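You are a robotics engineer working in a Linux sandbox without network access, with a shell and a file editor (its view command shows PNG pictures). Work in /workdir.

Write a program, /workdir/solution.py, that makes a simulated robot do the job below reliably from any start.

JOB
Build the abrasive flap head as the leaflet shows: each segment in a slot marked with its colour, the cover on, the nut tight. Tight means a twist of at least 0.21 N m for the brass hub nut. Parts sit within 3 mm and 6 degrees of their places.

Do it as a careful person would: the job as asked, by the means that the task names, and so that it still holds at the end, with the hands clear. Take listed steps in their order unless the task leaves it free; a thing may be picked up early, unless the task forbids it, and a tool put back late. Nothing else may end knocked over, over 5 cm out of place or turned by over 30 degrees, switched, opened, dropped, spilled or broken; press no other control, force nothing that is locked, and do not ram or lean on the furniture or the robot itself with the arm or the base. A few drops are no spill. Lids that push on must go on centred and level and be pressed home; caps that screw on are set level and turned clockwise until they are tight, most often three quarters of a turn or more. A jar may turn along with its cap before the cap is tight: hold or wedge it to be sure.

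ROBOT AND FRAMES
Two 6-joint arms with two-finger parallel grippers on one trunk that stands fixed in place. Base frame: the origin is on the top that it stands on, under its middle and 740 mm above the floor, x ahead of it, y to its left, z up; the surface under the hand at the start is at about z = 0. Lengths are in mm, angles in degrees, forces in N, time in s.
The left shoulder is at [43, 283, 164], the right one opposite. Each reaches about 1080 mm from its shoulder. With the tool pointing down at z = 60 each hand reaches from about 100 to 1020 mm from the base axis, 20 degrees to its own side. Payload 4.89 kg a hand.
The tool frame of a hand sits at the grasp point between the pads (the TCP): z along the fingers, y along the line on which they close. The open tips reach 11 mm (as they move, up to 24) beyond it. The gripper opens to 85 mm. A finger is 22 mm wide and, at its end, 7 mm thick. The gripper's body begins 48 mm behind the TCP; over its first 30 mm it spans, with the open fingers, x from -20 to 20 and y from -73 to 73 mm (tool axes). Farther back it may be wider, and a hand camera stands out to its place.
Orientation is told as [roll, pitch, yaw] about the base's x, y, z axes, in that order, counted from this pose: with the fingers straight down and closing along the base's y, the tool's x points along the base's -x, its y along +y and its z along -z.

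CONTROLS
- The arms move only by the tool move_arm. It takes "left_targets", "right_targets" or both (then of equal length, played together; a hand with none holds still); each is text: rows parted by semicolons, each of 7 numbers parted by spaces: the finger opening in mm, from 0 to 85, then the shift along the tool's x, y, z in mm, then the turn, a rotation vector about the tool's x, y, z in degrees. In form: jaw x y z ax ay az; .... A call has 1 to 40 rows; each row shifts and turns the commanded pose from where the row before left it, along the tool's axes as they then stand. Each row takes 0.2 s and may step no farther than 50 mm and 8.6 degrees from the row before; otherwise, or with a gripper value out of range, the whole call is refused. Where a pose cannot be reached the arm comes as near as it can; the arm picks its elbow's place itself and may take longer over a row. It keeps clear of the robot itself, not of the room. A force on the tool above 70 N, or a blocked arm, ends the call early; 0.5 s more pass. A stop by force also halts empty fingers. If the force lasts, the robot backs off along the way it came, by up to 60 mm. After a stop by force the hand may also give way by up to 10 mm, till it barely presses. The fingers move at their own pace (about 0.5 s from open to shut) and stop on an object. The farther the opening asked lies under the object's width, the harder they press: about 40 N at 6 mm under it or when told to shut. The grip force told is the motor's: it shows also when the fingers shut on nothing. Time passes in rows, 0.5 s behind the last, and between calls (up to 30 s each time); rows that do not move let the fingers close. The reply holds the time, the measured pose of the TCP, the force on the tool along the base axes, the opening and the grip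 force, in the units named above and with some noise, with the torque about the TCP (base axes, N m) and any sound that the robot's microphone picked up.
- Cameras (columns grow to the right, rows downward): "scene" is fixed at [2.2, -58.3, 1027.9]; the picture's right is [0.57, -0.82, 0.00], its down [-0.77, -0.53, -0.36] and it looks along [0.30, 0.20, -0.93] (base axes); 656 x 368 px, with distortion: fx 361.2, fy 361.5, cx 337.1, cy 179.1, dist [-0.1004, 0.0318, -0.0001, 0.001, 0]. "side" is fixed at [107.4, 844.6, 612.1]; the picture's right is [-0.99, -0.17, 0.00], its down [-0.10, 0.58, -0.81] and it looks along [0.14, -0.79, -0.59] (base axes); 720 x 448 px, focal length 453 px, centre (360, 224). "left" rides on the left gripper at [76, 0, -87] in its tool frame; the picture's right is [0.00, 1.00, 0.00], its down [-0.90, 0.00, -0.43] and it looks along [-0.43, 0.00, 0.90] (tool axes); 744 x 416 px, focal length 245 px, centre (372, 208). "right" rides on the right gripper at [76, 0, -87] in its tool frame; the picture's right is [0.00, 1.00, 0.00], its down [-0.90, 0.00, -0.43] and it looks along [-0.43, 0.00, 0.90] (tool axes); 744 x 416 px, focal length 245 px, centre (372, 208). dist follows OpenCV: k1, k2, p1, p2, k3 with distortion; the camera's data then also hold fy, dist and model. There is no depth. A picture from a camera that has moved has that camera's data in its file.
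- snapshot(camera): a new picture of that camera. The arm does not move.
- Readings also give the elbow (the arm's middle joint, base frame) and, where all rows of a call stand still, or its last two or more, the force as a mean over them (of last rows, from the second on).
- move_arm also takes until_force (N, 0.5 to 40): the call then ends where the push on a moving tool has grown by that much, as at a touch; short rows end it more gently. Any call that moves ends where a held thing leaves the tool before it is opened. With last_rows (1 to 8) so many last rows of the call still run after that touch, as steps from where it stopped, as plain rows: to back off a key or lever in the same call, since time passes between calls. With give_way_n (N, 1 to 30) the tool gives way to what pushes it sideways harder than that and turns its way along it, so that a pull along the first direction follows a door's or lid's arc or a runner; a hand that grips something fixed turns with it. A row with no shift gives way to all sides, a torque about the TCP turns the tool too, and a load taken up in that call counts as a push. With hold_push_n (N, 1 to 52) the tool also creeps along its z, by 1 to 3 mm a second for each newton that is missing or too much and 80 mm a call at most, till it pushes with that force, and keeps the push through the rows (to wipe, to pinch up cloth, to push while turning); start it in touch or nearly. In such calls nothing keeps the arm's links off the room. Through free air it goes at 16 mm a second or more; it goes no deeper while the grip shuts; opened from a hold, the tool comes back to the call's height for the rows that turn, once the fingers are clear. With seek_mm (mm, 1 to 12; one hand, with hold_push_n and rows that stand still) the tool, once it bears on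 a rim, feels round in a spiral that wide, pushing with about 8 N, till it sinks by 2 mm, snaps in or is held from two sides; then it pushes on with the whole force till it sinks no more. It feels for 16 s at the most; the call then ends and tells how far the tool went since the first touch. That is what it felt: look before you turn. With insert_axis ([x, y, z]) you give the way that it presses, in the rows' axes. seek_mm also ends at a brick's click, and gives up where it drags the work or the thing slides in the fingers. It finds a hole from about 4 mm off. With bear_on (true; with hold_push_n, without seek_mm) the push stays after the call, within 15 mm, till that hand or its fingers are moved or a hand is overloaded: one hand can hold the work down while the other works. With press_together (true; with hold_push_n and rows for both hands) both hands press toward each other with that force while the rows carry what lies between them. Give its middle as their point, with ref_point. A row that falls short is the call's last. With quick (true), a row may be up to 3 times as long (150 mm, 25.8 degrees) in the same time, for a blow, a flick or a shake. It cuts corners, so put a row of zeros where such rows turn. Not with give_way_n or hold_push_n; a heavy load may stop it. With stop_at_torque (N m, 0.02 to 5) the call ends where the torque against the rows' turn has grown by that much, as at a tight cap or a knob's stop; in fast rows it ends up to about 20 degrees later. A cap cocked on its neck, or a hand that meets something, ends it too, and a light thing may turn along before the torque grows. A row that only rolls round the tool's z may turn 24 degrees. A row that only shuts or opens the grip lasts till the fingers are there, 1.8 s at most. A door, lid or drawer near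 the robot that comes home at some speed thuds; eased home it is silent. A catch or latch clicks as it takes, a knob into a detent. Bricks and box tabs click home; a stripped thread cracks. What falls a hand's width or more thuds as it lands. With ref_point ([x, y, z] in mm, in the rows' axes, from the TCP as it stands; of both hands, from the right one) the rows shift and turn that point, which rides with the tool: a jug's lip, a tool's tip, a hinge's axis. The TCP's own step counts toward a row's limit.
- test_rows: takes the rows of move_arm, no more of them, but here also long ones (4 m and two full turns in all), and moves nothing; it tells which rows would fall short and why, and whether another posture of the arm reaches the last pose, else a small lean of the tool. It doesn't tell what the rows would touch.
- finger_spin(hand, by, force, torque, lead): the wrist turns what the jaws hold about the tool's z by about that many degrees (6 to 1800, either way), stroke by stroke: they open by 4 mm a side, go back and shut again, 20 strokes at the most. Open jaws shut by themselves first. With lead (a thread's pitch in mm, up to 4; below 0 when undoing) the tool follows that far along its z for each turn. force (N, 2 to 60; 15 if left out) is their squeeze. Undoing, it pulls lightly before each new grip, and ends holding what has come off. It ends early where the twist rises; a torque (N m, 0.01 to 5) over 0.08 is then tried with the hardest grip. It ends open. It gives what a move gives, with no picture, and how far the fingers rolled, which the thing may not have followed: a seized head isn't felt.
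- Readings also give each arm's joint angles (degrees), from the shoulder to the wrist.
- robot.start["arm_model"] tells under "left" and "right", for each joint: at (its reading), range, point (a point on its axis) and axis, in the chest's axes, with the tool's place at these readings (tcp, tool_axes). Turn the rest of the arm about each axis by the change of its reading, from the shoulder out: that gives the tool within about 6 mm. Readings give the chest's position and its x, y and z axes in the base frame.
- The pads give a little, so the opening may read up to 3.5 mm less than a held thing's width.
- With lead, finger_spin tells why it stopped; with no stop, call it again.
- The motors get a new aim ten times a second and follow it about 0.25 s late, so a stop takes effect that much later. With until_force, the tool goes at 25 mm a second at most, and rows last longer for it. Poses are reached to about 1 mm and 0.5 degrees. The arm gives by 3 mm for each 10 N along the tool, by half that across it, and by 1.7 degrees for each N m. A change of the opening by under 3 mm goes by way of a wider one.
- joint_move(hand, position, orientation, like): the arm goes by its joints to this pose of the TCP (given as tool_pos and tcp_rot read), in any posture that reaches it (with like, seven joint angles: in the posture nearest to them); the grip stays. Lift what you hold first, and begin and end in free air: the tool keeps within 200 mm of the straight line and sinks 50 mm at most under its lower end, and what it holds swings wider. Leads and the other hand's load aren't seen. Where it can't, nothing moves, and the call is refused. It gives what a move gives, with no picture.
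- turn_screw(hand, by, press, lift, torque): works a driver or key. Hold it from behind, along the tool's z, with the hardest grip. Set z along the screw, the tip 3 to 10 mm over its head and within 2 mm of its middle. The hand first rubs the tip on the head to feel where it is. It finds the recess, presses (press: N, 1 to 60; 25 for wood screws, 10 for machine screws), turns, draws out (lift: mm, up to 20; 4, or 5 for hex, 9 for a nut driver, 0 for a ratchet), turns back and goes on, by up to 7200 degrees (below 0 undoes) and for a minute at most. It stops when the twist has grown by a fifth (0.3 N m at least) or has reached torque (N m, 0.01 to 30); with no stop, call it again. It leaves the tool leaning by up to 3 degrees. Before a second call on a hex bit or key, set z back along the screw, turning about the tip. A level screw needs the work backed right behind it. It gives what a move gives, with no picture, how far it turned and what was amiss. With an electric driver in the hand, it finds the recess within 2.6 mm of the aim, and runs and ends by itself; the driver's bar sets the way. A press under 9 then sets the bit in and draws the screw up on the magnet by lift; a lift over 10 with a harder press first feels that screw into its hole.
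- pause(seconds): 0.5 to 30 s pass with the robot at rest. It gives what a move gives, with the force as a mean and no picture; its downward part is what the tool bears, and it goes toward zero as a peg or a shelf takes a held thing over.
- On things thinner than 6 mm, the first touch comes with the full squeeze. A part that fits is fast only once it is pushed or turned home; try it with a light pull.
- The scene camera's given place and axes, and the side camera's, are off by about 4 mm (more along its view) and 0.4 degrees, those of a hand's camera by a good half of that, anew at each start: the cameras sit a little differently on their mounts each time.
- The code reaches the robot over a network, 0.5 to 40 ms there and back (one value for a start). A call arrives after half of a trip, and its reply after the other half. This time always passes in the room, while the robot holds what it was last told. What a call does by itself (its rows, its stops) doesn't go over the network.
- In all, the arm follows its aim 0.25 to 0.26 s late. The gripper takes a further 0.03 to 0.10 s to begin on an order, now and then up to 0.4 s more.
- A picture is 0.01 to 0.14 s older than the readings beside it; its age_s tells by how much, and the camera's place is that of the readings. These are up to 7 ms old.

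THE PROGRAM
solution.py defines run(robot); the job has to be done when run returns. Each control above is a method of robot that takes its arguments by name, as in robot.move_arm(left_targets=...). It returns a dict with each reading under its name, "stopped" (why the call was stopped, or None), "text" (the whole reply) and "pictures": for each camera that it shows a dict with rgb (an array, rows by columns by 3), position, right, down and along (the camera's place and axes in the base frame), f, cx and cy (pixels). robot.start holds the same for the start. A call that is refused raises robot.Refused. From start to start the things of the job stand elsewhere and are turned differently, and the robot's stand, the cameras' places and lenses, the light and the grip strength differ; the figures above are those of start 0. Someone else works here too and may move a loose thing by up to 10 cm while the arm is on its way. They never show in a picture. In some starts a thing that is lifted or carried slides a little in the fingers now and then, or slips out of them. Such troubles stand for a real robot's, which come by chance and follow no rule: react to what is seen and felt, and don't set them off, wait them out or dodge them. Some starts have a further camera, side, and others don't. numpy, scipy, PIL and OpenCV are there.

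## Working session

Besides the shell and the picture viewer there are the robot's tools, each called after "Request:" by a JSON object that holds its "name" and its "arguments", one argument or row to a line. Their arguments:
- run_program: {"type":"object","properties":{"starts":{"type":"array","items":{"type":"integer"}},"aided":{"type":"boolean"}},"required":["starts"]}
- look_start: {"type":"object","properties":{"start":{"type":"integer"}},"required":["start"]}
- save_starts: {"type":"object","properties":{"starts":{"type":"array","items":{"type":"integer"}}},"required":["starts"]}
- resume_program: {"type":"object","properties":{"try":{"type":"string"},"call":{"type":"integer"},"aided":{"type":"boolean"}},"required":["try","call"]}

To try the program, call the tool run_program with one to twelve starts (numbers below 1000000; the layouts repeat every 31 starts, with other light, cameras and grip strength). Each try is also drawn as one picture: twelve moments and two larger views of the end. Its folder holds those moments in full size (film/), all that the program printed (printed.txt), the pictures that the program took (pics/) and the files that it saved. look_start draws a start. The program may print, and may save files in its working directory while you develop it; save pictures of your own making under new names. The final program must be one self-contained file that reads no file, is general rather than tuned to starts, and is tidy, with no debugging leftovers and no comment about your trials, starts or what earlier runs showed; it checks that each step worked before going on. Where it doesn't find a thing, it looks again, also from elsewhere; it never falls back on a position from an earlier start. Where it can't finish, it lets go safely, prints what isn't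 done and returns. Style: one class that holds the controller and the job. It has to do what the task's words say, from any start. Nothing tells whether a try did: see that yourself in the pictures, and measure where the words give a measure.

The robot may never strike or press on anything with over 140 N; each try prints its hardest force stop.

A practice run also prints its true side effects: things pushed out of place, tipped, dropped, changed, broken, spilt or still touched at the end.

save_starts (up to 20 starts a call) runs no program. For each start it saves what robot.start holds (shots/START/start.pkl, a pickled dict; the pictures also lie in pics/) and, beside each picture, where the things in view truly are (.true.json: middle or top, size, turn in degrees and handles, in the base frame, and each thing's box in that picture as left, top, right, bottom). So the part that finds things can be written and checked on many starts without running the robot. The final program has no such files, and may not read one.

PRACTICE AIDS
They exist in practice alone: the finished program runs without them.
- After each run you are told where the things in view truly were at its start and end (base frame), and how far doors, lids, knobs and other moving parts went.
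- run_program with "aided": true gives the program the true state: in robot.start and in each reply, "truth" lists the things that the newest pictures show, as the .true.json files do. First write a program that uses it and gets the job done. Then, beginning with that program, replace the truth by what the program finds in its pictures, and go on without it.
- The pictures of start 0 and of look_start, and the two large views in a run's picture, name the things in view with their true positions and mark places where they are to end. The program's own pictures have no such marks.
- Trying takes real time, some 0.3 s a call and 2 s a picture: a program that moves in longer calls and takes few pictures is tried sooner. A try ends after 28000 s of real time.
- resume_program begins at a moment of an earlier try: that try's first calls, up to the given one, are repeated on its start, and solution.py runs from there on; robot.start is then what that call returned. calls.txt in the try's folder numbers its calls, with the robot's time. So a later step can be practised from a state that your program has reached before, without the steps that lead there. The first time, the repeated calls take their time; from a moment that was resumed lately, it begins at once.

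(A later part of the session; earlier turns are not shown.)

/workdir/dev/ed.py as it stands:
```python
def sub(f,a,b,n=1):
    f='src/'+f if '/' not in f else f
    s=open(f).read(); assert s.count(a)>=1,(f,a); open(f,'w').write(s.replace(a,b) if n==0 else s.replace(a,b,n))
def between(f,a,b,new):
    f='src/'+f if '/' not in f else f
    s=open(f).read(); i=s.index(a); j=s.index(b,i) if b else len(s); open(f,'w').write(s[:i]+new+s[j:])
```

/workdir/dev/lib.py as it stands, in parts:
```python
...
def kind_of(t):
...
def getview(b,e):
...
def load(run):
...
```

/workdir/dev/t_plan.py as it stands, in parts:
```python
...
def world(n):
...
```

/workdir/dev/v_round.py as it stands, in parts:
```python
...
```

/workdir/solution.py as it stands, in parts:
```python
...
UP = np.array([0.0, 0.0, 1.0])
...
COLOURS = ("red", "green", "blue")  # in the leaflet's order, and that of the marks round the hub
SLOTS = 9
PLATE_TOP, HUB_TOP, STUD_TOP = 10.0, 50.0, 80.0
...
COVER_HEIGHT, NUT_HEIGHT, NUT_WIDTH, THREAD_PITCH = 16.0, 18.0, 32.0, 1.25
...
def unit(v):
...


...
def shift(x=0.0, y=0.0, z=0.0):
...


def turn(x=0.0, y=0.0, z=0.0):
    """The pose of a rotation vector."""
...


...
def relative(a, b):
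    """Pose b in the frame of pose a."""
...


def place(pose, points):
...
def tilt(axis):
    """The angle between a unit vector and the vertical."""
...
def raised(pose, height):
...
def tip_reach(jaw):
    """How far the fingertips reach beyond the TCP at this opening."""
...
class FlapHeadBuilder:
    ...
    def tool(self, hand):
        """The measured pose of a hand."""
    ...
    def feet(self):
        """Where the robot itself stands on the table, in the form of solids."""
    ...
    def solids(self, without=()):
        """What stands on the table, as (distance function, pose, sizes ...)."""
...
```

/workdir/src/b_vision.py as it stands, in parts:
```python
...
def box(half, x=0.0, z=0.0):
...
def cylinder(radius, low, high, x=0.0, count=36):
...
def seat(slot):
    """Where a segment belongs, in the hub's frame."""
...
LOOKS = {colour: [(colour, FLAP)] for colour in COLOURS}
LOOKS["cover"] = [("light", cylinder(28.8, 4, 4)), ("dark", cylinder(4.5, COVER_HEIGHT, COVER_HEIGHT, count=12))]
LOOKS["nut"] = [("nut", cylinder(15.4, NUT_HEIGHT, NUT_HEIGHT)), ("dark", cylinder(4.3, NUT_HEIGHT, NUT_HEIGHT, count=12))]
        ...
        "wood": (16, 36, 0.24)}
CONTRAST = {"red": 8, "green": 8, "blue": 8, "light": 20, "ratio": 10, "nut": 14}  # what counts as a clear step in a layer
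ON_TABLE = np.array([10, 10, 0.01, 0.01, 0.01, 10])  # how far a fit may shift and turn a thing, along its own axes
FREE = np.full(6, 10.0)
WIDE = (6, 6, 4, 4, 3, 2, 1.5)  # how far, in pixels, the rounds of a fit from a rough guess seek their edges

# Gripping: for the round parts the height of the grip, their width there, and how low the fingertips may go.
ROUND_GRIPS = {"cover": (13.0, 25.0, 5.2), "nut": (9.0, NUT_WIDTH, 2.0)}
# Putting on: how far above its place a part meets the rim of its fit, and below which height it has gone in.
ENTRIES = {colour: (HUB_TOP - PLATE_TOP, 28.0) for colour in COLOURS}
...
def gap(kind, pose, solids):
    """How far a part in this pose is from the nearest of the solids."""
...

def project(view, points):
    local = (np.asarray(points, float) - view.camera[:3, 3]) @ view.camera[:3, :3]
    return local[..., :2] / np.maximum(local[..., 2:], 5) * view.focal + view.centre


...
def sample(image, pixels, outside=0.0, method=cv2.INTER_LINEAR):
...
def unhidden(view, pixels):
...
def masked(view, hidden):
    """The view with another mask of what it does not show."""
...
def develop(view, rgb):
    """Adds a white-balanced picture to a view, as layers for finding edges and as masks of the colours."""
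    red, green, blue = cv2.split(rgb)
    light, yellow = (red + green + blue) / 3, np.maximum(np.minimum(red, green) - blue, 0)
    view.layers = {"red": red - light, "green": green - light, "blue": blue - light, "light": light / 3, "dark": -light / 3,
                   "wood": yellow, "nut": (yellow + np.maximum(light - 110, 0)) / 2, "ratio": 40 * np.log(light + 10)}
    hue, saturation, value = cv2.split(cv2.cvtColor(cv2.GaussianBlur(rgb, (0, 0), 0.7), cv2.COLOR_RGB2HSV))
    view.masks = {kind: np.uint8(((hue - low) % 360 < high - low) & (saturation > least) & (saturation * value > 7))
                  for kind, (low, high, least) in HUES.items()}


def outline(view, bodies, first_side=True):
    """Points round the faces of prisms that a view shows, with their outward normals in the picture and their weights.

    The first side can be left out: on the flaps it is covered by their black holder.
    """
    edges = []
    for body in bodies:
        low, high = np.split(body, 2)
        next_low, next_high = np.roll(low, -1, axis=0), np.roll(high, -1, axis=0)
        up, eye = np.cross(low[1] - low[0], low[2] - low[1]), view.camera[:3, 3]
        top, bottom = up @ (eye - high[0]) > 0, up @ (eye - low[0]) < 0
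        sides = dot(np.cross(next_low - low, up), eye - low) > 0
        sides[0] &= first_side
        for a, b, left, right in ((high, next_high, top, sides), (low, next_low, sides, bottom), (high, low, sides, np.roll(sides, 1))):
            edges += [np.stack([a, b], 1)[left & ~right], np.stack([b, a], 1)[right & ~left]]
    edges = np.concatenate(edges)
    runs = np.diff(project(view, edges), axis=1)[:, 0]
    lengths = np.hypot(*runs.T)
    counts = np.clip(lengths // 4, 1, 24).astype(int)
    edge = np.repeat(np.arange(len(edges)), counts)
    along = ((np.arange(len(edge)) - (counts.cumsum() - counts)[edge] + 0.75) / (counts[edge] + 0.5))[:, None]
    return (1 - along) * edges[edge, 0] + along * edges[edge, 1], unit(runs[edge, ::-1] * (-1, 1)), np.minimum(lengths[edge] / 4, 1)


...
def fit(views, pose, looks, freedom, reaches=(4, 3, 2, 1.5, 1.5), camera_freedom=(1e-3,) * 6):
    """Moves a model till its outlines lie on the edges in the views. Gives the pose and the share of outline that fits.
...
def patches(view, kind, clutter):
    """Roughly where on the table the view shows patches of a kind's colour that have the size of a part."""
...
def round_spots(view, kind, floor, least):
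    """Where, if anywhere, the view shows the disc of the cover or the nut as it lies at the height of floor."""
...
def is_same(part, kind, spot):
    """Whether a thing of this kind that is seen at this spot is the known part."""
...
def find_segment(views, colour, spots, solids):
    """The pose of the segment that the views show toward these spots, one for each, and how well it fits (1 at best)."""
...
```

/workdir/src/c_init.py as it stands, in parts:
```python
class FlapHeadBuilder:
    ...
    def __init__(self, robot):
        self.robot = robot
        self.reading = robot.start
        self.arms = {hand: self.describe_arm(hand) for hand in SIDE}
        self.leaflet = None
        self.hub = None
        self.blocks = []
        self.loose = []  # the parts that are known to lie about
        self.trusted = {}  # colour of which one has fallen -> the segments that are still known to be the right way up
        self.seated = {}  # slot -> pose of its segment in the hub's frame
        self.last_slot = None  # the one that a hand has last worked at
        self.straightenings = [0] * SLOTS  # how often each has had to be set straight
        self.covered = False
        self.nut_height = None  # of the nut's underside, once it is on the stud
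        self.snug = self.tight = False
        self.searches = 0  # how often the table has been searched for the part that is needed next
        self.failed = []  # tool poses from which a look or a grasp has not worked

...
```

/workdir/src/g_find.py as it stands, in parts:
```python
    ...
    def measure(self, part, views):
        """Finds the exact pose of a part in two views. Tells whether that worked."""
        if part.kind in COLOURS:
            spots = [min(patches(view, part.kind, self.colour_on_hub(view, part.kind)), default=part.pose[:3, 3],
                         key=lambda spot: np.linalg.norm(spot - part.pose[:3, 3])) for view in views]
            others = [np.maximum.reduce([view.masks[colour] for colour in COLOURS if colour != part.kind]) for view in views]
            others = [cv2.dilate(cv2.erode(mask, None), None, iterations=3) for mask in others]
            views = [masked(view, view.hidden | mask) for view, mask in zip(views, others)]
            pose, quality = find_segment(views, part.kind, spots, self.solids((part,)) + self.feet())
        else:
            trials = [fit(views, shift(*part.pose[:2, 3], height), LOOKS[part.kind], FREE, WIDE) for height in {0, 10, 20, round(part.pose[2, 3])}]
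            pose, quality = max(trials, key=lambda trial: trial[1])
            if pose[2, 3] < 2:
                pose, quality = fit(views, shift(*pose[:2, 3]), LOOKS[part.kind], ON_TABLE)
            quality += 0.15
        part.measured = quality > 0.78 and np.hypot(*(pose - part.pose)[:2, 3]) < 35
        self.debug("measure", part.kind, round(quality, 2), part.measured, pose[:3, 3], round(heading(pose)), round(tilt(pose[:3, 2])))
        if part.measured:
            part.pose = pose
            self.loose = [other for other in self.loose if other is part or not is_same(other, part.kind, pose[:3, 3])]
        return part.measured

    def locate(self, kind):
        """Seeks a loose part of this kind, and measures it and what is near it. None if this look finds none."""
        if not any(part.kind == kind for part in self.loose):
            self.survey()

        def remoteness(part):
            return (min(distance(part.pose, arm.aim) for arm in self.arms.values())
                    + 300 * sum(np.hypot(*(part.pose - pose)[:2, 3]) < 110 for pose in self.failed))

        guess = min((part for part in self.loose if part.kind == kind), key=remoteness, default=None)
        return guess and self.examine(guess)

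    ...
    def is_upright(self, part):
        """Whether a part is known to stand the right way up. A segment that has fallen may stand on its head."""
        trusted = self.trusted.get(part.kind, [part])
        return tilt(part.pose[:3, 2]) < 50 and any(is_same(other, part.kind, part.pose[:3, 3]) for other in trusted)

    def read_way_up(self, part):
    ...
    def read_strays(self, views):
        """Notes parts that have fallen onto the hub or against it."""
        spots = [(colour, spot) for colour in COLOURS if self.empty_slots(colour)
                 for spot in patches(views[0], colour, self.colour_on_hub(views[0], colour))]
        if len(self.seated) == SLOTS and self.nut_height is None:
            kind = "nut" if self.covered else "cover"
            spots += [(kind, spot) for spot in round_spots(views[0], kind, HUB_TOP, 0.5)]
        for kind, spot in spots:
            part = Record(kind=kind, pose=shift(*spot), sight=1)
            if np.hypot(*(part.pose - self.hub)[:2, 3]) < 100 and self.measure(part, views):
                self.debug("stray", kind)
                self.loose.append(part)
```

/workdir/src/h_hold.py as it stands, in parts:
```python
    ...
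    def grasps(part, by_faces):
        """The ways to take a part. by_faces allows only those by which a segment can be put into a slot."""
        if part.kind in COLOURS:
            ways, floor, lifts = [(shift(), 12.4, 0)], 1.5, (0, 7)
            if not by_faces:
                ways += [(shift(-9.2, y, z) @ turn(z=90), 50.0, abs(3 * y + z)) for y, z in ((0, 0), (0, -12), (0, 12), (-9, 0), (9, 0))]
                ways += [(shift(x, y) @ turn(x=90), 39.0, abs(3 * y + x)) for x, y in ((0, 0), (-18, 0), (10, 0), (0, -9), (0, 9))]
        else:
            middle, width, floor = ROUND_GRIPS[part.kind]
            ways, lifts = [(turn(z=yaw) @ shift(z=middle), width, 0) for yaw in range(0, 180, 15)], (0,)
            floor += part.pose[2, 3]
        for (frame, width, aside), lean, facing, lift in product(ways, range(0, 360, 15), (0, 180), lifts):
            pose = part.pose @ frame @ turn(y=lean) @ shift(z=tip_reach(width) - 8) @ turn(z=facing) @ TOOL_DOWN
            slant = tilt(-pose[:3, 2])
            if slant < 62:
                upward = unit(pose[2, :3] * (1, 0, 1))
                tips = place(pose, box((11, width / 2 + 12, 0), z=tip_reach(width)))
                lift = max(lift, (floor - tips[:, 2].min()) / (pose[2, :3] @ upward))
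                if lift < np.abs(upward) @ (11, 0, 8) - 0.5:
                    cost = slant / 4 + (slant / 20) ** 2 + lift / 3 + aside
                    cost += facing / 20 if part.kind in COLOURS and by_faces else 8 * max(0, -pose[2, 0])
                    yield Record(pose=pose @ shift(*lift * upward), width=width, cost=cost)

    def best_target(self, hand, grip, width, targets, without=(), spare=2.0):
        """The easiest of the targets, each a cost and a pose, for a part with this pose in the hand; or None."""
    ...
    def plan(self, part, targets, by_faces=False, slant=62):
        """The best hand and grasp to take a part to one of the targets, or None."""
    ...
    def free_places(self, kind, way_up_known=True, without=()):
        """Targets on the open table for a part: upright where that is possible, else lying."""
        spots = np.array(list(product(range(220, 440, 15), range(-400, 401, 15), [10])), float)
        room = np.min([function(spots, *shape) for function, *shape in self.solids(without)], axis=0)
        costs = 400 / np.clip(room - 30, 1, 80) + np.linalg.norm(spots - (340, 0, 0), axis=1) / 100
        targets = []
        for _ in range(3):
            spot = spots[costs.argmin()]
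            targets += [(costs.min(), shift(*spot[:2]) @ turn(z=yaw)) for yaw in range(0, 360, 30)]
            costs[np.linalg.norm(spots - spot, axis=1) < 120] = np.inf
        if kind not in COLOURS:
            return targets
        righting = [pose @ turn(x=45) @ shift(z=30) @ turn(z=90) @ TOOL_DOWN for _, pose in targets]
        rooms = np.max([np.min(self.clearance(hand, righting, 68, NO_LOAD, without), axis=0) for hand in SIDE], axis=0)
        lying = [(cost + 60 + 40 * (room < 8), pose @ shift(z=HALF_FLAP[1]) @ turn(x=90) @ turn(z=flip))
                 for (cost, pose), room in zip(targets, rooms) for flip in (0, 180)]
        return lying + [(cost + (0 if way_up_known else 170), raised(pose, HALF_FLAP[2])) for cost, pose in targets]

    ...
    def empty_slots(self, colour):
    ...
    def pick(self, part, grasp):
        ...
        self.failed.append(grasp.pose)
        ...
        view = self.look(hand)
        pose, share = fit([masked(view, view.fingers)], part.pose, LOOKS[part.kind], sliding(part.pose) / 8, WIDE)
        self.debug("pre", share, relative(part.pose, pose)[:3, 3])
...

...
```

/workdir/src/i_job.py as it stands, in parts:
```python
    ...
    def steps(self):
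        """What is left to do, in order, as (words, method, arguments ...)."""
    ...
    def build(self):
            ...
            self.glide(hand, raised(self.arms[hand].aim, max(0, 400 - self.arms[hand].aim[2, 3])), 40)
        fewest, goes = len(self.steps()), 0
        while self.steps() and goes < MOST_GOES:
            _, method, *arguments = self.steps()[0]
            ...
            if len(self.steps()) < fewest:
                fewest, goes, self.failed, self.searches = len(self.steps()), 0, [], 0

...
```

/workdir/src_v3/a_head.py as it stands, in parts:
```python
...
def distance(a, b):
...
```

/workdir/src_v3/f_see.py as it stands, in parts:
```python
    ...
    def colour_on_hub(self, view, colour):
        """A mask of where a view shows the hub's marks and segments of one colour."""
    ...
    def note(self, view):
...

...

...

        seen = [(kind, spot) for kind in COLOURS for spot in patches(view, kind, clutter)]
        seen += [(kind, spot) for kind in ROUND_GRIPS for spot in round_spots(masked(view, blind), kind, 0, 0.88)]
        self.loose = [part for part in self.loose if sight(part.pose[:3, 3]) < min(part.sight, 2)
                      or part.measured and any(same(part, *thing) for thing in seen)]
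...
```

View /workdir/v_x.png

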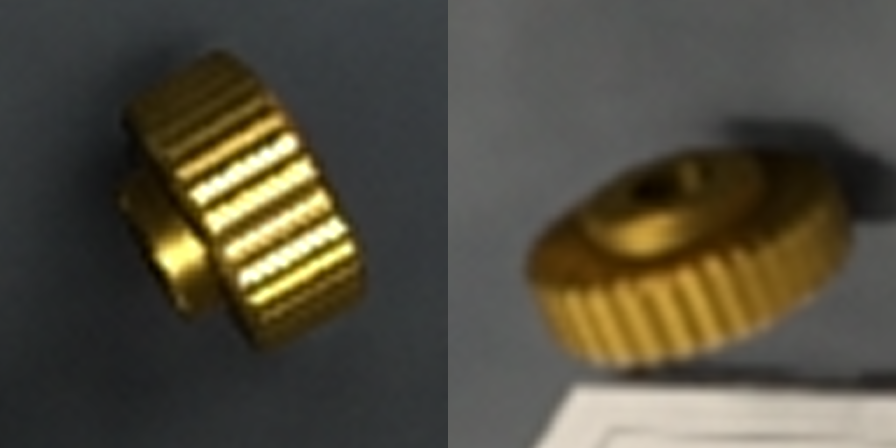

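```bash
cd /workdir && python3 - <<'E'
exec(open('dev/ed.py').read())
between('b_vision.py','LOOKS["cover"] =','CONTRAST =','''HOLE = cylinder(4.4, 0, 0, count=12)
LOOKS["cover"] = [("light", cylinder(28.8, 4, 4)), ("dark", HOLE + COVER_HEIGHT * UP)]
LOOKS["nut"] = [("nut", cylinder(15.4, NUT_HEIGHT, NUT_HEIGHT)), ("dark", HOLE + NUT_HEIGHT * UP)]
TUMBLED_LOOKS = {"cover": [("light", cylinder(28.8, 0, 4)), LOOKS["cover"][1], ("dark", HOLE[::-1])],
                 "nut": [("brass", cylinder(15.7, 6.5, NUT_HEIGHT)), LOOKS["nut"][1], ("dark", HOLE[::-1])]}
HUES = {"red": (-15, 13, 0.42), "green": (100, 140, 0.3), "blue": (208, 235, 0.40),  # from, to, least saturation
        "wood": (16, 36, 0.24), "nut": (34, 62, 0.45)}
''')
sub('b_vision.py','''"wood": yellow, "nut": (yellow + np.maximum(light - 110, 0)) / 2, "ratio": 40 * np.log(light + 10)}''',
'''"wood": yellow, "nut": (yellow + np.maximum(light - 110, 0)) / 2, "brass": np.minimum(yellow, 30) / 2,
                   "ratio": 40 * np.log(light + 10)}''')
sub('b_vision.py',"top, bottom = up @ (eye - high[0]) > 0, up @ (eye - low[0]) < 0","top, bottom = up @ (eye - high[0]) > 0, up @ (eye - low[0]) < 0 < up @ (high[0] - low[0])")
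sub('b_vision.py',"The first side can be left out:","A flat prism shows from above only. The first side can be left out:")
between('b_vision.py','# Gripping:','# Putting on','''# Gripping the round parts: the height of the grip, their width there, and how low the fingertips may go.
ROUND_GRIPS = {"cover": (13.0, 25.0, 5.2), "nut": (9.0, NUT_WIDTH, 2.0)}
OVERTURNED_GRIPS = {"cover": (2.0, 58.0, 1.5), "nut": (12.0, NUT_WIDTH, 1.5)}
''')
sub('b_vision.py','def project(view, points):','''def resting(kind, pose):
    """The pose of the cover or the nut, shifted to the height at which it touches the table."""
    top = COVER_HEIGHT if kind == "cover" else NUT_HEIGHT
    return raised(pose, -place(pose, np.vstack([TUMBLED_LOOKS[kind][0][1], cylinder(9, 0, top)]))[:, 2].min())


def project(view, points):''')
s=open('src/b_vision.py').read().rstrip()+'''


def find_tumbled(views, kind, spot):
    """The pose of a cover or nut that lies anyhow near a spot, and the share of its outline that fits."""
    layer, body = TUMBLED_LOOKS[kind][0]
    offsets = np.array(list(product(range(-27, 28, 3), range(-27, 28, 3), range(0, 66, 5))))
    guesses = []
    for lean, azimuth in [(0, 0), *product((20, 40, 65, 90), range(0, 360, 30))]:
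        pose, scores = resting(kind, shift(*spot) @ turn(z=azimuth) @ turn(y=lean)), 0
        for view in views:
            points, normals, weights = outline(view, [place(raised(pose, 20), body)])
            pixels = project(view, points + offsets[:, None] - 20 * UP)
            inside, outside = (sample(view.layers[layer], pixels + side * normals) for side in (-2.5, 2.5))
            scores += np.tanh((inside - outside) / 6) * unhidden(view, pixels) @ weights / weights.sum()
        guesses.append((scores.max(), shift(*offsets[scores.argmax()]) @ pose))
    overturn = shift(z=2 * body[:, 2].mean()) @ turn(y=180)
    trials = [fit(views, pose @ way_up, TUMBLED_LOOKS[kind], FREE, WIDE[2:])
              for _, pose in sorted(guesses, key=lambda guess: -guess[0])[:8] for way_up in (shift(), overturn)]
    return max(trials, key=lambda trial: trial[1] - max(0, (resting(kind, trial[0]) - trial[0])[2, 3] - 2) / 20)


'''
open('src/b_vision.py','w').write(s)
between('g_find.py','            trials = [fit(views, shift(*part.pose[:2, 3], height)','        part.measured =','''            pose, quality = fit(views, shift(*part.pose[:2, 3]), LOOKS[part.kind], FREE, WIDE)
            if abs(pose[2, 3]) > 2 or tilt(pose[:3, 2]) > 10 or quality < 0.7:
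                pose, quality = find_tumbled(views, part.kind, part.pose[:3, 3])
            if pose[2, 3] < 2 and tilt(pose[:3, 2]) < 20:
                pose, quality = fit(views, shift(*pose[:2, 3]), LOOKS[part.kind], ON_TABLE, WIDE)
            quality += 0.15
''')
sub('g_find.py','''        if not any(part.kind == kind for part in self.loose):
''','''        if not any(part.kind == kind for part in self.loose):
            self.missing = kind
''')
sub('g_find.py','''        trusted = self.trusted.get(part.kind, [part])
        return tilt(part.pose[:3, 2]) < 50 and any(is_same(other, part.kind, part.pose[:3, 3]) for other in trusted)
''','''        trusted = any(is_same(other, part.kind, part.pose[:3, 3]) for other in self.trusted.get(part.kind, [part]))
        return trusted and tilt(part.pose[:3, 2]) < (50 if part.kind in COLOURS else 10)
''')
between('g_find.py','''        spots = [(colour, spot) for colour in COLOURS if self.empty_slots(colour)''','        for kind, spot in spots:','''        kinds = [colour for colour in COLOURS if self.empty_slots(colour)] + ["nut"] * (self.covered and self.nut_height is None)
        spots = [(kind, spot) for kind in kinds for spot in patches(views[0], kind, self.colour_on_hub(views[0], kind))]
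        if len(self.seated) == SLOTS and not self.covered:
            spots += [("cover", spot) for spot in round_spots(views[0], "cover", HUB_TOP, 0.5)]
''')
sub('c_init.py',"        self.searches = 0  # how often the table has been searched for the part that is needed next","        self.missing = None  # the kind that is needed next, if it has not been found at once\n        self.searches = 0  # how often the table has been searched for it")
sub('i_job.py',"fewest, goes, self.failed, self.searches = len(self.steps()), 0, [], 0","fewest, goes = len(self.steps()), 0\n                self.failed, self.missing, self.searches = [], None, 0")
between('f_see.py','        seen = [(kind, spot) for kind in COLOURS','        self.loose = [part for','''        tinted = COLOURS + ("nut",) * (self.missing == "nut")
        seen = [(kind, spot) for kind in tinted for spot in patches(view, kind, clutter)]
        seen += [(kind, spot) for kind in ROUND_GRIPS
                 for spot in round_spots(masked(view, blind), kind, 0, 0.45 if kind == self.missing == "cover" else 0.88)]
''')
between('h_hold.py','        if part.kind in COLOURS:\n            ways, floor','        for (frame, width, aside)','''        ground = shift()
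        if part.kind in COLOURS:
            ways, floor, lifts = [(shift(), 12.4, 0)], 1.5, (0, 7)
            if not by_faces:
                ways += [(shift(-9.2, y, z) @ turn(z=90), 50.0, abs(3 * y + z)) for y, z in ((0, 0), (0, -12), (0, 12), (-9, 0), (9, 0))]
                ways += [(shift(x, y) @ turn(x=90), 39.0, abs(3 * y + x)) for x, y in ((0, 0), (-18, 0), (10, 0), (0, -9), (0, 9))]
        else:
            overturned = tilt(part.pose[:3, 2]) > (70 if part.kind == "cover" else 115)
            middle, width, floor = (OVERTURNED_GRIPS if overturned else ROUND_GRIPS)[part.kind]
            ways, lifts = [(turn(z=yaw) @ shift(z=middle), width, 0) for yaw in range(0, 180, 15)], (0,)
            ground = ground if overturned else part.pose
''')
between('h_hold.py','                upward = unit(pose[2, :3]','                if lift <','''                local = relative(ground, pose)
                upward = unit(local[2, :3] * (1, 0, 1))
                tips = place(local, box((11, width / 2 + 12, 0), z=tip_reach(width)))
                lift = max(lift, (floor - tips[:, 2].min()) / (local[2, :3] @ upward))
''')
sub('h_hold.py','''            return targets
''','''            leaning = [(70 + lean, resting(kind, turn(y=lean))) for lean in (60, 75)]
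            return targets + [(cost + extra, pose @ lean @ turn(z=spin)) for (cost, pose), (extra, lean), spin in product(targets, leaning, (0, 180))]
''')
sub('h_hold.py','upright where that is possible, else lying."""','upright where that is possible, else lying or about to tip upright."""')
sub('h_hold.py',"        pose, share = fit([masked(view, view.fingers)], part.pose, LOOKS[part.kind], sliding","        looks = (LOOKS if part.kind in COLOURS or self.is_upright(part) else TUMBLED_LOOKS)[part.kind]\n        pose, share = fit([masked(view, view.fingers)], part.pose, looks, sliding")
E
cat >> dev/lib.py <<'E'
_builder=builder
def builder(D,e):
    b=_builder(D,e)
    for a in b.arms.values(): a.carries=getattr(a,'carries',None)
    return b
E
cat > dev/t_round.py <<'E'
# measure round parts in all close view pairs against truth
exec(open('dev/lib.py').read())
from solution import *
for f in [f for a in sys.argv[1:] for f in sorted(glob.glob(f'runs/{a}*/log.pkl'))]:
    D=load(f);L=D['log'];o=[];i=0
    while i<len(L)-1:
        if not (L[i]['tag']==L[i+1]['tag'] and L[i]['tag'][1]=='views_of'): i+=1;continue
        b=builder(D,L[i]);vs=[getview(b,e) for e in L[i:i+2]]
        mid=np.mean([v.tool[:3,3]+v.tool[:3,2]*(18-v.tool[2,3])/v.tool[2,2] for v in vs],axis=0)
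        for t in L[i]['truth'] or []:
            k=kind_of(t)
            if k not in ROUND_GRIPS or np.hypot(*(t['centre']-mid)[:2])>110 or np.hypot(*(t['centre']-b.hub[:3,3])[:2])<3: continue
            p=Record(kind=k,pose=shift(*t['centre'][:2])@shift(3,-3),measured=False);t0=time.time();q=[];b.debug=lambda *a:q.append(a[2]);ok=b.measure(p,vs)
            o.append('%d:%s t%d z%d q%.2f %s %.0fs'%(i,k[0],t['tilt'],t['centre'][2],q[0],'%s t%.0f'%((place(p.pose,(0,0,t['size'][2]/2))-t['centre']).round(1).tolist(),tilt(p.pose[:3,2])) if ok else 'no',time.time()-t0))
        i+=2
    print(f[5:-8],' | '.join(o))
E
cat > dev/t_lay2.py <<'E'
__name__='x';exec(open('dev/t_plan.py').read())
b=world(25);r=np.random.default_rng(0);b.loose=[];b.seated={k:seat(k) for k in range(9)}
for kind,a in (('nut',41),('nut',90),('nut',180),('cover',144),('cover',180),('cover',40)):
  for i in range(4):
    p=Record(kind=kind,measured=True,pose=resting(kind,shift(r.uniform(150,420),r.uniform(-350,350))@turn(z=r.uniform(0,360))@turn(y=a)))
    if gap(kind,p.pose,b.solids()+b.feet())<1: continue
    t0=time.time();T=b.free_places(kind,True,(p,));g=b.plan(p,T)
    if not g: print(kind,a,'none',p.pose[:2,3],gap(kind,p.pose,b.solids()+b.feet()),'%.1fs'%(time.time()-t0));continue
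    t=b.best_target(g.hand,relative(g.pose,p.pose),g.width,T)
    print(kind,a,p.pose[:2,3],g.hand,g.width,round(g.cost),round(t[0]),'slant %.0f'%tilt(-g.pose[:3,2]),'target %.0f'%tilt(t[1][:3,2]),'%.1fs'%(time.time()-t0))
E
./build.sh dev/tail.py; python3 dev/t_round.py 026 025 023 | cut -c1-900; python3 dev/t_lay2.py
```

```text
026_start10 14:c t0 z8 q1.14 [-0.2, -0.2, 0.0] t0 0s | 23:c t0 z8 q1.14 [0.1, -0.1, 0.0] t0 0s | 40:n t0 z9 q1.08 [-0.2, -0.0, -0.0] t0 0s
026_start25 14:c t0 z8 q1.14 [-0.1, 0.1, 0.0] t0 0s | 23:c t180 z8 q0.97 [0.6, -0.0, 0.3] t178 2s | 29:n t0 z9 q1.14 [-0.3, -0.0, -0.0] t0 0s | 37:n t90 z16 q0.73 no 1s
026_start5 14:c t0 z8 q1.14 [0.2, -0.4, -0.0] t0 0s | 23:c t0 z8 q1.14 [0.3, 0.4, -0.0] t0 0s | 30:c t0 z8 q1.13 [0.0, -0.1, -0.0] t0 0s | 37:c t0 z8 q1.14 [-0.1, -0.0, -0.0] t0 0s | 54:n t0 z9 q0.98 [-0.0, 0.2, -0.0] t0 0s | 63:c t14 z14 q1.00 [0.4, 0.2, 0.3] t14 2s | 65:c t14 z14 q0.97 [0.0, -0.0, 0.7] t14 2s
026_start9 14:c t0 z8 q1.14 [0.1, 0.3, -0.0] t0 0s | 23:c t0 z8 q1.14 [0.3, -0.1, -0.0] t0 0s | 40:n t0 z9 q1.06 [0.2, 0.4, -0.0] t0 0s | 49:n t41 z13 q0.92 [0.4, -0.5, 0.2] t41 2s
025_start10 42:n t0 z9 q0.98 [-0.7, 1.1, 0.0] t0 0s | 68:c t0 z8 q1.14 [0.2, -0.2, 0.0] t0 0s | 101:n t0 z9 q1.04 [-0.4, 0.6, -0.0] t0 0s | 138:n t0 z9 q1.06 [-0.1, 0.0, -0.0] t0 0s | 157:n t0 z9 q0.93 [-0.6, 0.3, -0.0] t0 0s | 182:c t0 z8 q1.14 [-0.1, -0.1, -0.0] t0 0s | 190:c t2 z57 q0.89 [0.0, -0.2, 0.1] t2 2s
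025_start25 50:c t0 z8 q1.14 [0.1, 0.0, 0.0] t0 0s | 60:n t0 z9 q1.10 [-0.7, 0.5, -0.0] t0 0s | 99:n t0 z9 q1.07 [-0.5, 0.1, 0.0] t0 0s | 104:n t0 z9 q1.09 [-0.5, -0.2, -0.0] t0 0s | 126:n t0 z9 q1.00 [-0.6, -0.1, -0.0] t0 0s | 142:n t0 z9 q0.93 [-0.6, -0.3, -0.0] t0 0s | 180:c t0 z8 q1.11 [-0.2, 0.3, -0.0] t0 0s | 212:n t0 z9 q1.03 [-0.7, -0.2, -0.0] t0 0s | 274:n t0 z9 q1.08 [-0.4, -0.1, 0.0] t0 0s | 284:n t0 z9 q1.05 [-0.2, -0.1, -0.0] t0 0s | 286:n t0 z9 q1.01 [-0.5, -0.2, -0.0] t0 0s | 294:n t0 z9 q1.12 [-0.4, 0.2, 0.0] t0 0s
025_start5 93:n t0 z9 q0.85 [-0.6, -0.3, -0.0] t0 0s | 213:c t0 z8 q1.14 [-0.1, -0.3, -0.0] t0 0s | 217:c t0 z8 q1.14 [0.4, 0.6, 0.0] t0 0s | 221:c t0 z8 q1.14 [0.0, -0.3, 0.0] t0 0s | 229:c t2 z58 q0.87 [0.5, -0.2, -0.9] t2 1s
023_start12 14:n t0 z9 q1.01 [0.4, -0.1, -0.0] t0 0s | 20:n t0 z9 q1.14 [0.0, 0.2, -0.0] t0 0s | 26:n t0 z9 q1.03 [-0.4, -0.5, -0.0] t0 0s | 32:c t0 z8 q1.12 [0.6, -0.2, -0.0] t0 0s | 62:c t0 z8 q1.14 [0.0, -0.3, -0.0] t0 0s | 74:c t0 z8 q1.14 [0.4, -0.5, -0.0] t0 0s | 80:c t0 z8 q1.00 [0.4, -0.0, -0.0] t0 0s | 86:n t0 z9 q1.14 [-0.0, -0.1, -0.0] t0 0s
023_start18 14:c t0 z8 q1.14 [0.5, 0.4, -0.0] t0 0s | 18:n t0 z9 q0.91 [0.3, -1.4, -0.0] t0 0s | 24:n t0 z9 q0.91 [0.3, -1.5, -0.0] t0 0s | 36:n t0 z9 q1.10 [0.3, -0.3, -0.0] t0 0s | 42:n t0 z9 q0.95 [0.4, -1.6, -0.0] t0 0s | 44:n t0 z9 q0.95 [0.3, -1.6, -0.0] t0 0s | 46:n t0 z9 q0.93 [0.4, -1.2, -0.0] t0 0s | 52:n t0 z9 q0.81 [-1.2, -3.3, 6.8] t21 1s | 62:n t0 z9 q0.80 [-1.0, -1.6, 2.5] t9 1s | 72:n t0 z9 q0.97 [0.5, -1.7, -0.0] t0 0s | 80:c t0 z8 q1.14 [0.3, 0.2, 0.0] t0 0s | 86:n t0 z9 q1.13 [0.4, -0.4, -0.0] t0 0s | 89:n t0 z9 q1.14 [0.5, 0.1, -0.0] t0 0s
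023_start20 14:n t0 z9 q0.90 [-0.1, -0.6, -0.0] t0 0s | 24:n t0 z9 q1.14 [-0.3, 0.4, 0.0] t0 0s | 66:c t0 z8 q1.14 [-0.1, 0.6, 0.0] t0 0s | 72:c t0 z8 q1.14 [-0.5, 0.5, 0.0] t0 0s | 90:n t0 z9 q1.07 [-0.2, 0.2, 0.0] t0 0s
023_start21 20:n t0 z9 q1.12 [-0.5, 0.4, -0.0] t0 0s | 50:c t0 z8 q1.14 [-0.3, 0.5, -0.0] t0 0s | 83:c t0 z8 q1.14 [-0.3, 0.5, -0.0] t0 0s | 89:n t0 z9 q1.14 [-0.5, 0.6, 0.0] t0 0s
023_start22 89:c t0 z8 q1.14 [-0.2, -0.0, 0.0] t0 0s | 95:n t0 z9 q1.14 [0.2, 0.1, -0.0] t0 0s
023_start26 87:c t0 z8 q1.14 [0.2, -0.2, -0.0] t0 0s | 93:c t0 z8 q1.14 [0.3, -0.5, -0.0] t0 0s | 99:n t0 z9 q1.14 [-0.2, 0.2, 0.0] t0 0s | 102:n t0 z9 q1.09 [0.3, 0.1, 0.0] t0 0s
nut 41 [ 321.98 -161.15] right 32.0 15 19 slant 11 target 0 2.9s
nut 41 [154.46 219.29] left 32.0 19 16 slant 26 target 0 1.4s
nut 41 [313.79 160.65] left 32.0 15 19 slant 11 target 0 3.1s
nut 41 [402.47 221.1 ] left 32.0 15 19 slant 11 target 0 2.9s
nut 90 [ 381.5  -326.49] right 32.0 29 24 slant 45 target 0 4.3s
nut 90 [197.43 254.23] left 32.0 38 31 slant 41 target 0 1.6s
nut 90 [183.56 119.44] left 32.0 29 31 slant 33 target 0 3.6s
nut 180 none [316.15 -81.43] 7.3746334435419705 1.6s
nut 180 [414.83 129.88] left 32.0 39 169 slant 60 target 75 2.6s
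nut 180 [335.88 -77.76] left 32.0 39 176 slant 45 target 75 2.0s
nut 180 [344.8   17.75] right 32.0 40 169 slant 60 target 75 2.4s
cover 144 [281.18 272.64] left 58.0 23 153 slant 39 target 60 4.2s
cover 144 [ 310.46 -113.46] right 58.0 19 168 slant 24 target 75 2.6s
cover 144 [ 390.37 -190.99] left 58.0 27 153 slant 39 target 60 2.8s
cover 180 [172.68 232.85] left 58.0 35 168 slant 60 target 75 2.6s
cover 180 [214.63 263.54] left 58.0 35 168 slant 60 target 75 2.3s
cover 180 [ 240.75 -244.8 ] right 58.0 32 177 slant 45 target 75 2.4s
cover 180 none [ 365.01 -188.55] 44.45288748191216 2.3s
cover 40 [ 259.23 -211.04] right 25.0 13 19 slant 10 target 0 2.7s
cover 40 [ 306.69 -140.91] right 25.0 15 19 slant 10 target 0 4.8s
cover 40 [203.87 309.48] right 25.0 21 24 slant 11 target 0 4.2s
cover 40 [178.48  90.38] left 25.0 14 18 slant 10 target 0 3.7s
```

```bash
cd /workdir && python3 - <<'E'
exec(open('dev/ed.py').read())
between('g_find.py','            pose, quality = fit(views, shift(*part.pose[:2, 3]), LOOKS[part.kind], FREE','        part.measured =','''            pose, share = fit(views, shift(*part.pose[:2, 3]), LOOKS[part.kind], ON_TABLE, WIDE)
            quality = share + 0.15
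            if share < 0.85:
                tumbled, tumbled_share = find_tumbled(views, part.kind, part.pose[:3, 3])
                pose, share = fit(views, shift(*tumbled[:2, 3]), LOOKS[part.kind], ON_TABLE, WIDE)
                pose, quality = (tumbled, tumbled_share + 0.28) if share < min(tumbled_share, 0.68) else (pose, share + 0.15)
''')
sub('h_hold.py','for lean in (60, 75)]','for lean in (60, 75, 180)]')
E
python3 - <<'E'
import os;os.chdir('/workdir')
exec(open('dev/ed.py').read())
between('g_find.py','            pose, share = fit(views, shift(*part.pose[:2, 3]), LOOKS[part.kind], ON_TABLE','        part.measured =','''            pose, quality = find_round_part(views, part.kind, part.pose[:3, 3])
''')
s=open('src/b_vision.py').read().rstrip()+'''


def find_round_part(views, kind, spot):
    """The pose of the cover or nut near a spot, and how well it fits, on the scale of find_segment."""
    pose, share = fit(views, shift(*spot[:2]), LOOKS[kind], ON_TABLE, WIDE)
    if share < 0.85:
        tumbled, tumbled_share = find_tumbled(views, kind, spot)
        again = fit(views, shift(*tumbled[:2, 3]), LOOKS[kind], ON_TABLE, WIDE)
        pose, share = again if again[1] > share else (pose, share)
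        if share < min(tumbled_share, 0.68):
            return tumbled, tumbled_share + 0.28
    return pose, share + 0.15


'''
open('src/b_vision.py','w').write(s)
E
./build.sh dev/tail.py; python3 dev/t_round.py 026 023_start18 | cut -c1-900
cat > dev/exp6.py <<'E'
class FlapHeadBuilder(FlapHeadBuilder):
    count = {}
    def want_drop(self, kind):
        if 'bring_over_hub' not in [f.name for f in traceback.extract_stack()] or self.count.get(kind, 0) >= dict(cover=3, nut=3).get(kind, 0): return False
        self.count[kind] = self.count.get(kind, 0) + 1
        return True
E
./build.sh dev/tail.py dev/slip.py dev/exp6.py
```

```text
026_start10 14:c t0 z8 q1.14 [-0.2, -0.2, 0.0] t0 0s | 23:c t0 z8 q1.14 [0.1, -0.1, 0.0] t0 0s | 40:n t0 z9 q1.08 [-0.2, -0.0, -0.0] t0 0s
026_start25 14:c t0 z8 q1.14 [-0.1, 0.1, 0.0] t0 0s | 23:c t180 z8 q1.09 [0.6, -0.0, 0.3] t178 1s | 29:n t0 z9 q1.14 [-0.3, -0.0, -0.0] t0 0s | 37:n t90 z16 q0.85 [0.0, -0.2, 2.2] t89 2s
026_start5 14:c t0 z8 q1.14 [0.2, -0.4, -0.0] t0 0s | 23:c t0 z8 q1.14 [0.3, 0.4, -0.0] t0 0s | 30:c t0 z8 q1.13 [0.0, -0.1, -0.0] t0 0s | 37:c t0 z8 q1.14 [-0.1, -0.0, -0.0] t0 0s | 54:n t0 z9 q0.98 [-0.0, 0.2, -0.0] t0 2s | 63:c t14 z14 q1.13 [0.4, 0.2, 0.3] t14 2s | 65:c t14 z14 q1.10 [0.0, 0.0, 0.6] t14 2s
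026_start9 14:c t0 z8 q1.14 [0.1, 0.3, -0.0] t0 0s | 23:c t0 z8 q1.14 [0.3, -0.1, -0.0] t0 0s | 40:n t0 z9 q1.06 [0.2, 0.4, -0.0] t0 0s | 49:n t41 z13 q1.05 [0.4, -0.5, 0.2] t41 2s
023_start18 14:c t0 z8 q1.14 [0.5, 0.4, -0.0] t0 0s | 18:n t0 z9 q0.91 [0.3, -1.4, -0.0] t0 1s | 24:n t0 z9 q0.91 [0.3, -1.5, -0.0] t0 1s | 36:n t0 z9 q1.10 [0.3, -0.3, -0.0] t0 0s | 42:n t0 z9 q0.95 [0.4, -1.6, -0.0] t0 1s | 44:n t0 z9 q0.95 [0.3, -1.6, -0.0] t0 2s | 46:n t0 z9 q0.94 [0.4, -1.2, -0.0] t0 2s | 52:n t0 z9 q1.02 [-0.5, -1.3, 0.0] t0 0s | 62:n t0 z9 q1.09 [0.1, -1.1, 0.0] t0 0s | 72:n t0 z9 q0.96 [0.5, -1.7, -0.0] t0 2s | 80:c t0 z8 q1.14 [0.3, 0.2, 0.0] t0 0s | 86:n t0 z9 q1.13 [0.4, -0.4, -0.0] t0 0s | 89:n t0 z9 q1.14 [0.5, 0.1, -0.0] t0 0s
```

```bash
cd /workdir && python3 - <<'E'
exec(open('dev/ed.py').read())
sub('b_vision.py',"            return tumbled, tumbled_share + 0.28","            on_table = resting(kind, tumbled)\n            return on_table if distance(on_table, tumbled) < 3.5 else tumbled, tumbled_share + 0.28")
E
./build.sh dev/tail.py dev/slip.py dev/exp6.py
```

```text
(no output)
```

Request:
{"name": "run_program", "arguments": {
  "starts": [8,13,14,15],
  "aided": true
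}}

```text
start 8: the program ran to its end; ended at 1350 s after 906 calls; force stops 0; side effects: none; picture: runs/027_start8/film.png
truly, at the start (base frame, mm): slotted hub middle [263.0, 17.0, 40.0], turned 3.0 degrees; coarse abrasive segment middle [132.0, 110.0, 20.0], turned 71.0 degrees; medium abrasive segment middle [307.0, -89.0, 20.0], turned 82.0 degrees; fine abrasive segment middle [191.0, 288.0, 32.0], turned 170.0 degrees; coarse abrasive segment middle [299.0, -217.0, 20.0], turned -130.0 degrees; medium abrasive segment middle [301.0, 316.0, 20.0], turned -138.0 degrees; fine abrasive segment middle [327.0, 122.0, 20.0], turned -114.0 degrees; coarse abrasive segment middle [326.0, 241.0, 20.0], turned -12.0 degrees; medium abrasive segment middle [167.0, -307.0, 20.0], turned 90.0 degrees; fine abrasive segment middle [355.0, -288.0, 20.0], turned 39.0 degrees; hub cover middle [397.0, -41.0, 8.0], turned -20.0 degrees; brass hub nut middle [139.0, -64.0, 9.0], turned -170.0 degrees; flap head leaflet middle [586.0, -52.0, 133.0], turned -80.0 degrees; ribbed block middle [185.0, 265.0, 10.0], turned -90.0 degrees; ribbed block middle [230.0, -220.0, 10.0], turned -90.0 degrees
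truly, at the end (base frame, mm): slotted hub middle [263.0, 16.0, 40.0], turned 4.0 degrees; coarse abrasive segment middle [223.0, 35.0, 30.0], turned 154.0 degrees; medium abrasive segment middle [274.0, 58.0, 30.0], turned 75.0 degrees; fine abrasive segment middle [245.0, 56.0, 30.0], turned 114.0 degrees; coarse abrasive segment middle [299.0, 41.0, 30.0], turned 34.0 degrees; medium abrasive segment middle [293.0, -15.0, 30.0], turned -46.0 degrees; fine abrasive segment middle [306.0, 12.0, 30.0], turned -4.0 degrees; coarse abrasive segment middle [265.0, -28.0, 30.0], turned -86.0 degrees; medium abrasive segment middle [220.0, 5.0, 30.0], turned -166.0 degrees; fine abrasive segment middle [236.0, -20.0, 30.0], turned -126.0 degrees; hub cover middle [263.0, 17.0, 58.0], turned 122.0 degrees; brass hub nut middle [165.0, -67.0, 9.0], turned -25.0 degrees

start 13: the program ran to its end; ended at 1056 s after 681 calls; force stops 0; side effects: none; picture: runs/027_start13/film.png
truly, at the start (base frame, mm): slotted hub middle [360.0, -140.0, 40.0], turned 107.0 degrees; coarse abrasive segment middle [356.0, -17.0, 20.0], turned -56.0 degrees; medium abrasive segment middle [213.0, -188.0, 20.0], turned -38.0 degrees; fine abrasive segment middle [304.0, 225.0, 20.0], turned 168.0 degrees; coarse abrasive segment middle [289.0, -33.0, 20.0], turned 83.0 degrees; medium abrasive segment middle [163.0, 276.0, 20.0], turned -103.0 degrees; fine abrasive segment middle [261.0, -429.0, 20.0], turned -4.0 degrees; coarse abrasive segment middle [334.0, 99.0, 20.0], turned -143.0 degrees; medium abrasive segment middle [237.0, -90.0, 20.0], turned 13.0 degrees; fine abrasive segment middle [213.0, -357.0, 28.0], turned -3.0 degrees; hub cover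 middle [357.0, -290.0, 8.0], turned 9.0 degrees; brass hub nut middle [139.0, -58.0, 9.0], turned -150.0 degrees; flap head leaflet middle [584.0, -197.0, 133.0], turned -94.0 degrees; ribbed block middle [230.0, 160.0, 10.0], turned -90.0 degrees; brass stop peg middle [350.0, -980.0, 39.0], turned 90.0 degrees
truly, at the end (base frame, mm): slotted hub middle [360.0, -140.0, 40.0], turned 107.0 degrees; coarse abrasive segment middle [351.0, -183.0, 30.0], turned -103.0 degrees; medium abrasive segment middle [381.0, -179.0, 30.0], turned -62.0 degrees; fine abrasive segment middle [326.0, -167.0, 30.0], turned -142.0 degrees; coarse abrasive segment middle [328.0, -110.0, 30.0], turned 137.0 degrees; medium abrasive segment middle [384.0, -102.0, 30.0], turned 58.0 degrees; fine abrasive segment middle [355.0, -96.0, 30.0], turned 97.0 degrees; coarse abrasive segment middle [403.0, -127.0, 30.0], turned 18.0 degrees; medium abrasive segment middle [316.0, -137.0, 30.0], turned 177.0 degrees; fine abrasive segment middle [402.0, -156.0, 30.0], turned -22.0 degrees; hub cover middle [345.0, -97.0, 57.0], turned -99.0 degrees; brass hub nut middle [139.0, -58.0, 9.0], turned -150.0 degrees

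start 14: the program ran to its end; ended at 1258 s after 789 calls; force stops 1, the hardest at 70 N; side effects: none; picture: runs/027_start14/film.png
truly, at the start (base frame, mm): slotted hub middle [319.0, -28.0, 40.0], turned 42.0 degrees; coarse abrasive segment middle [305.0, 284.0, 20.0], turned 162.0 degrees; medium abrasive segment middle [144.0, 250.0, 20.0], turned -40.0 degrees; fine abrasive segment middle [391.0, 130.0, 20.0], turned 32.0 degrees; coarse abrasive segment middle [176.0, -9.0, 20.0], turned -117.0 degrees; medium abrasive segment middle [168.0, 178.0, 20.0], turned -94.0 degrees; fine abrasive segment middle [160.0, -306.0, 20.0], turned 60.0 degrees; coarse abrasive segment middle [188.0, 88.0, 20.0], turned 105.0 degrees; medium abrasive segment middle [159.0, -153.0, 20.0], turned -19.0 degrees; fine abrasive segment middle [170.0, -244.0, 25.0], turned 13.0 degrees; hub cover middle [354.0, -335.0, 8.0], turned 152.0 degrees; brass hub nut middle [322.0, 111.0, 9.0], turned -93.0 degrees; flap head leaflet middle [559.0, 106.0, 133.0], turned -93.0 degrees
truly, at the end (base frame, mm): slotted hub middle [318.0, -27.0, 40.0], turned 36.0 degrees; coarse abrasive segment middle [343.0, -62.0, 30.0], turned -55.0 degrees; medium abrasive segment middle [360.0, -37.0, 30.0], turned -15.0 degrees; fine abrasive segment middle [281.0, -2.0, 30.0], turned 145.0 degrees; coarse abrasive segment middle [336.0, 13.0, 30.0], turned 67.0 degrees; medium abrasive segment middle [306.0, 15.0, 30.0], turned 105.0 degrees; fine abrasive segment middle [357.0, -7.0, 30.0], turned 25.0 degrees; coarse abrasive segment middle [274.0, -31.0, 30.0], turned -175.0 degrees; medium abrasive segment middle [287.0, -58.0, 30.0], turned -133.0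 degrees; fine abrasive segment middle [314.0, -70.0, 30.0], turned -95.0 degrees; hub cover middle [317.0, -26.0, 58.0], turned 121.0 degrees; brass hub nut middle [318.0, -27.0, 75.0], turned -23.0 degrees

start 15: the program ran to its end; ended at 1431 s after 846 calls; force stops 0; side effects: none; picture: runs/027_start15/film.png
truly, at the start (base frame, mm): slotted hub middle [363.0, -173.0, 40.0], turned -57.0 degrees; coarse abrasive segment middle [239.0, 345.0, 20.0], turned -158.0 degrees; medium abrasive segment middle [168.0, -102.0, 20.0], turned -144.0 degrees; fine abrasive segment middle [273.0, 12.0, 20.0], turned 147.0 degrees; coarse abrasive segment middle [282.0, -304.0, 20.0], turned -74.0 degrees; medium abrasive segment middle [88.0, 100.0, 6.0], turned -87.0 degrees; fine abrasive segment middle [375.0, -24.0, 20.0], turned 134.0 degrees; coarse abrasive segment middle [352.0, 228.0, 20.0], turned 161.0 degrees; medium abrasive segment middle [165.0, -308.0, 20.0], turned -173.0 degrees; fine abrasive segment middle [213.0, -190.0, 20.0], turned -34.0 degrees; hub cover middle [380.0, -336.0, 8.0], turned 144.0 degrees; brass hub nut middle [329.0, 68.0, 9.0], turned -133.0 degrees; flap head leaflet middle [580.0, -78.0, 133.0], turned -89.0 degrees; ribbed block middle [230.0, -320.0, 10.0], turned -90.0 degrees; ribbed block middle [155.0, 161.0, 10.0], turned -88.0 degrees
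truly, at the end (base frame, mm): slotted hub middle [363.0, -173.0, 40.0], turned -57.0 degrees; coarse abrasive segment middle [402.0, -193.0, 30.0], turned -27.0 degrees; medium abrasive segment middle [333.0, -141.0, 30.0], turned 134.0 degrees; fine abrasive segment middle [380.0, -214.0, 30.0], turned -68.0 degrees; coarse abrasive segment middle [360.0, -129.0, 30.0], turned 93.0 degrees; medium abrasive segment middle [405.0, -164.0, 30.0], turned 9.0 degrees; fine abrasive segment middle [390.0, -138.0, 30.0], turned 53.0 degrees; coarse abrasive segment middle [326.0, -197.0, 30.0], turned -147.0 degrees; medium abrasive segment middle [350.0, -214.0, 30.0], turned -107.0 degrees; fine abrasive segment middle [319.0, -167.0, 30.0], turned 173.0 degrees; hub cover middle [363.0, -173.0, 58.0], turned 105.0 degrees; brass hub nut middle [425.0, -139.0, 9.0], turned -41.0 degrees
```

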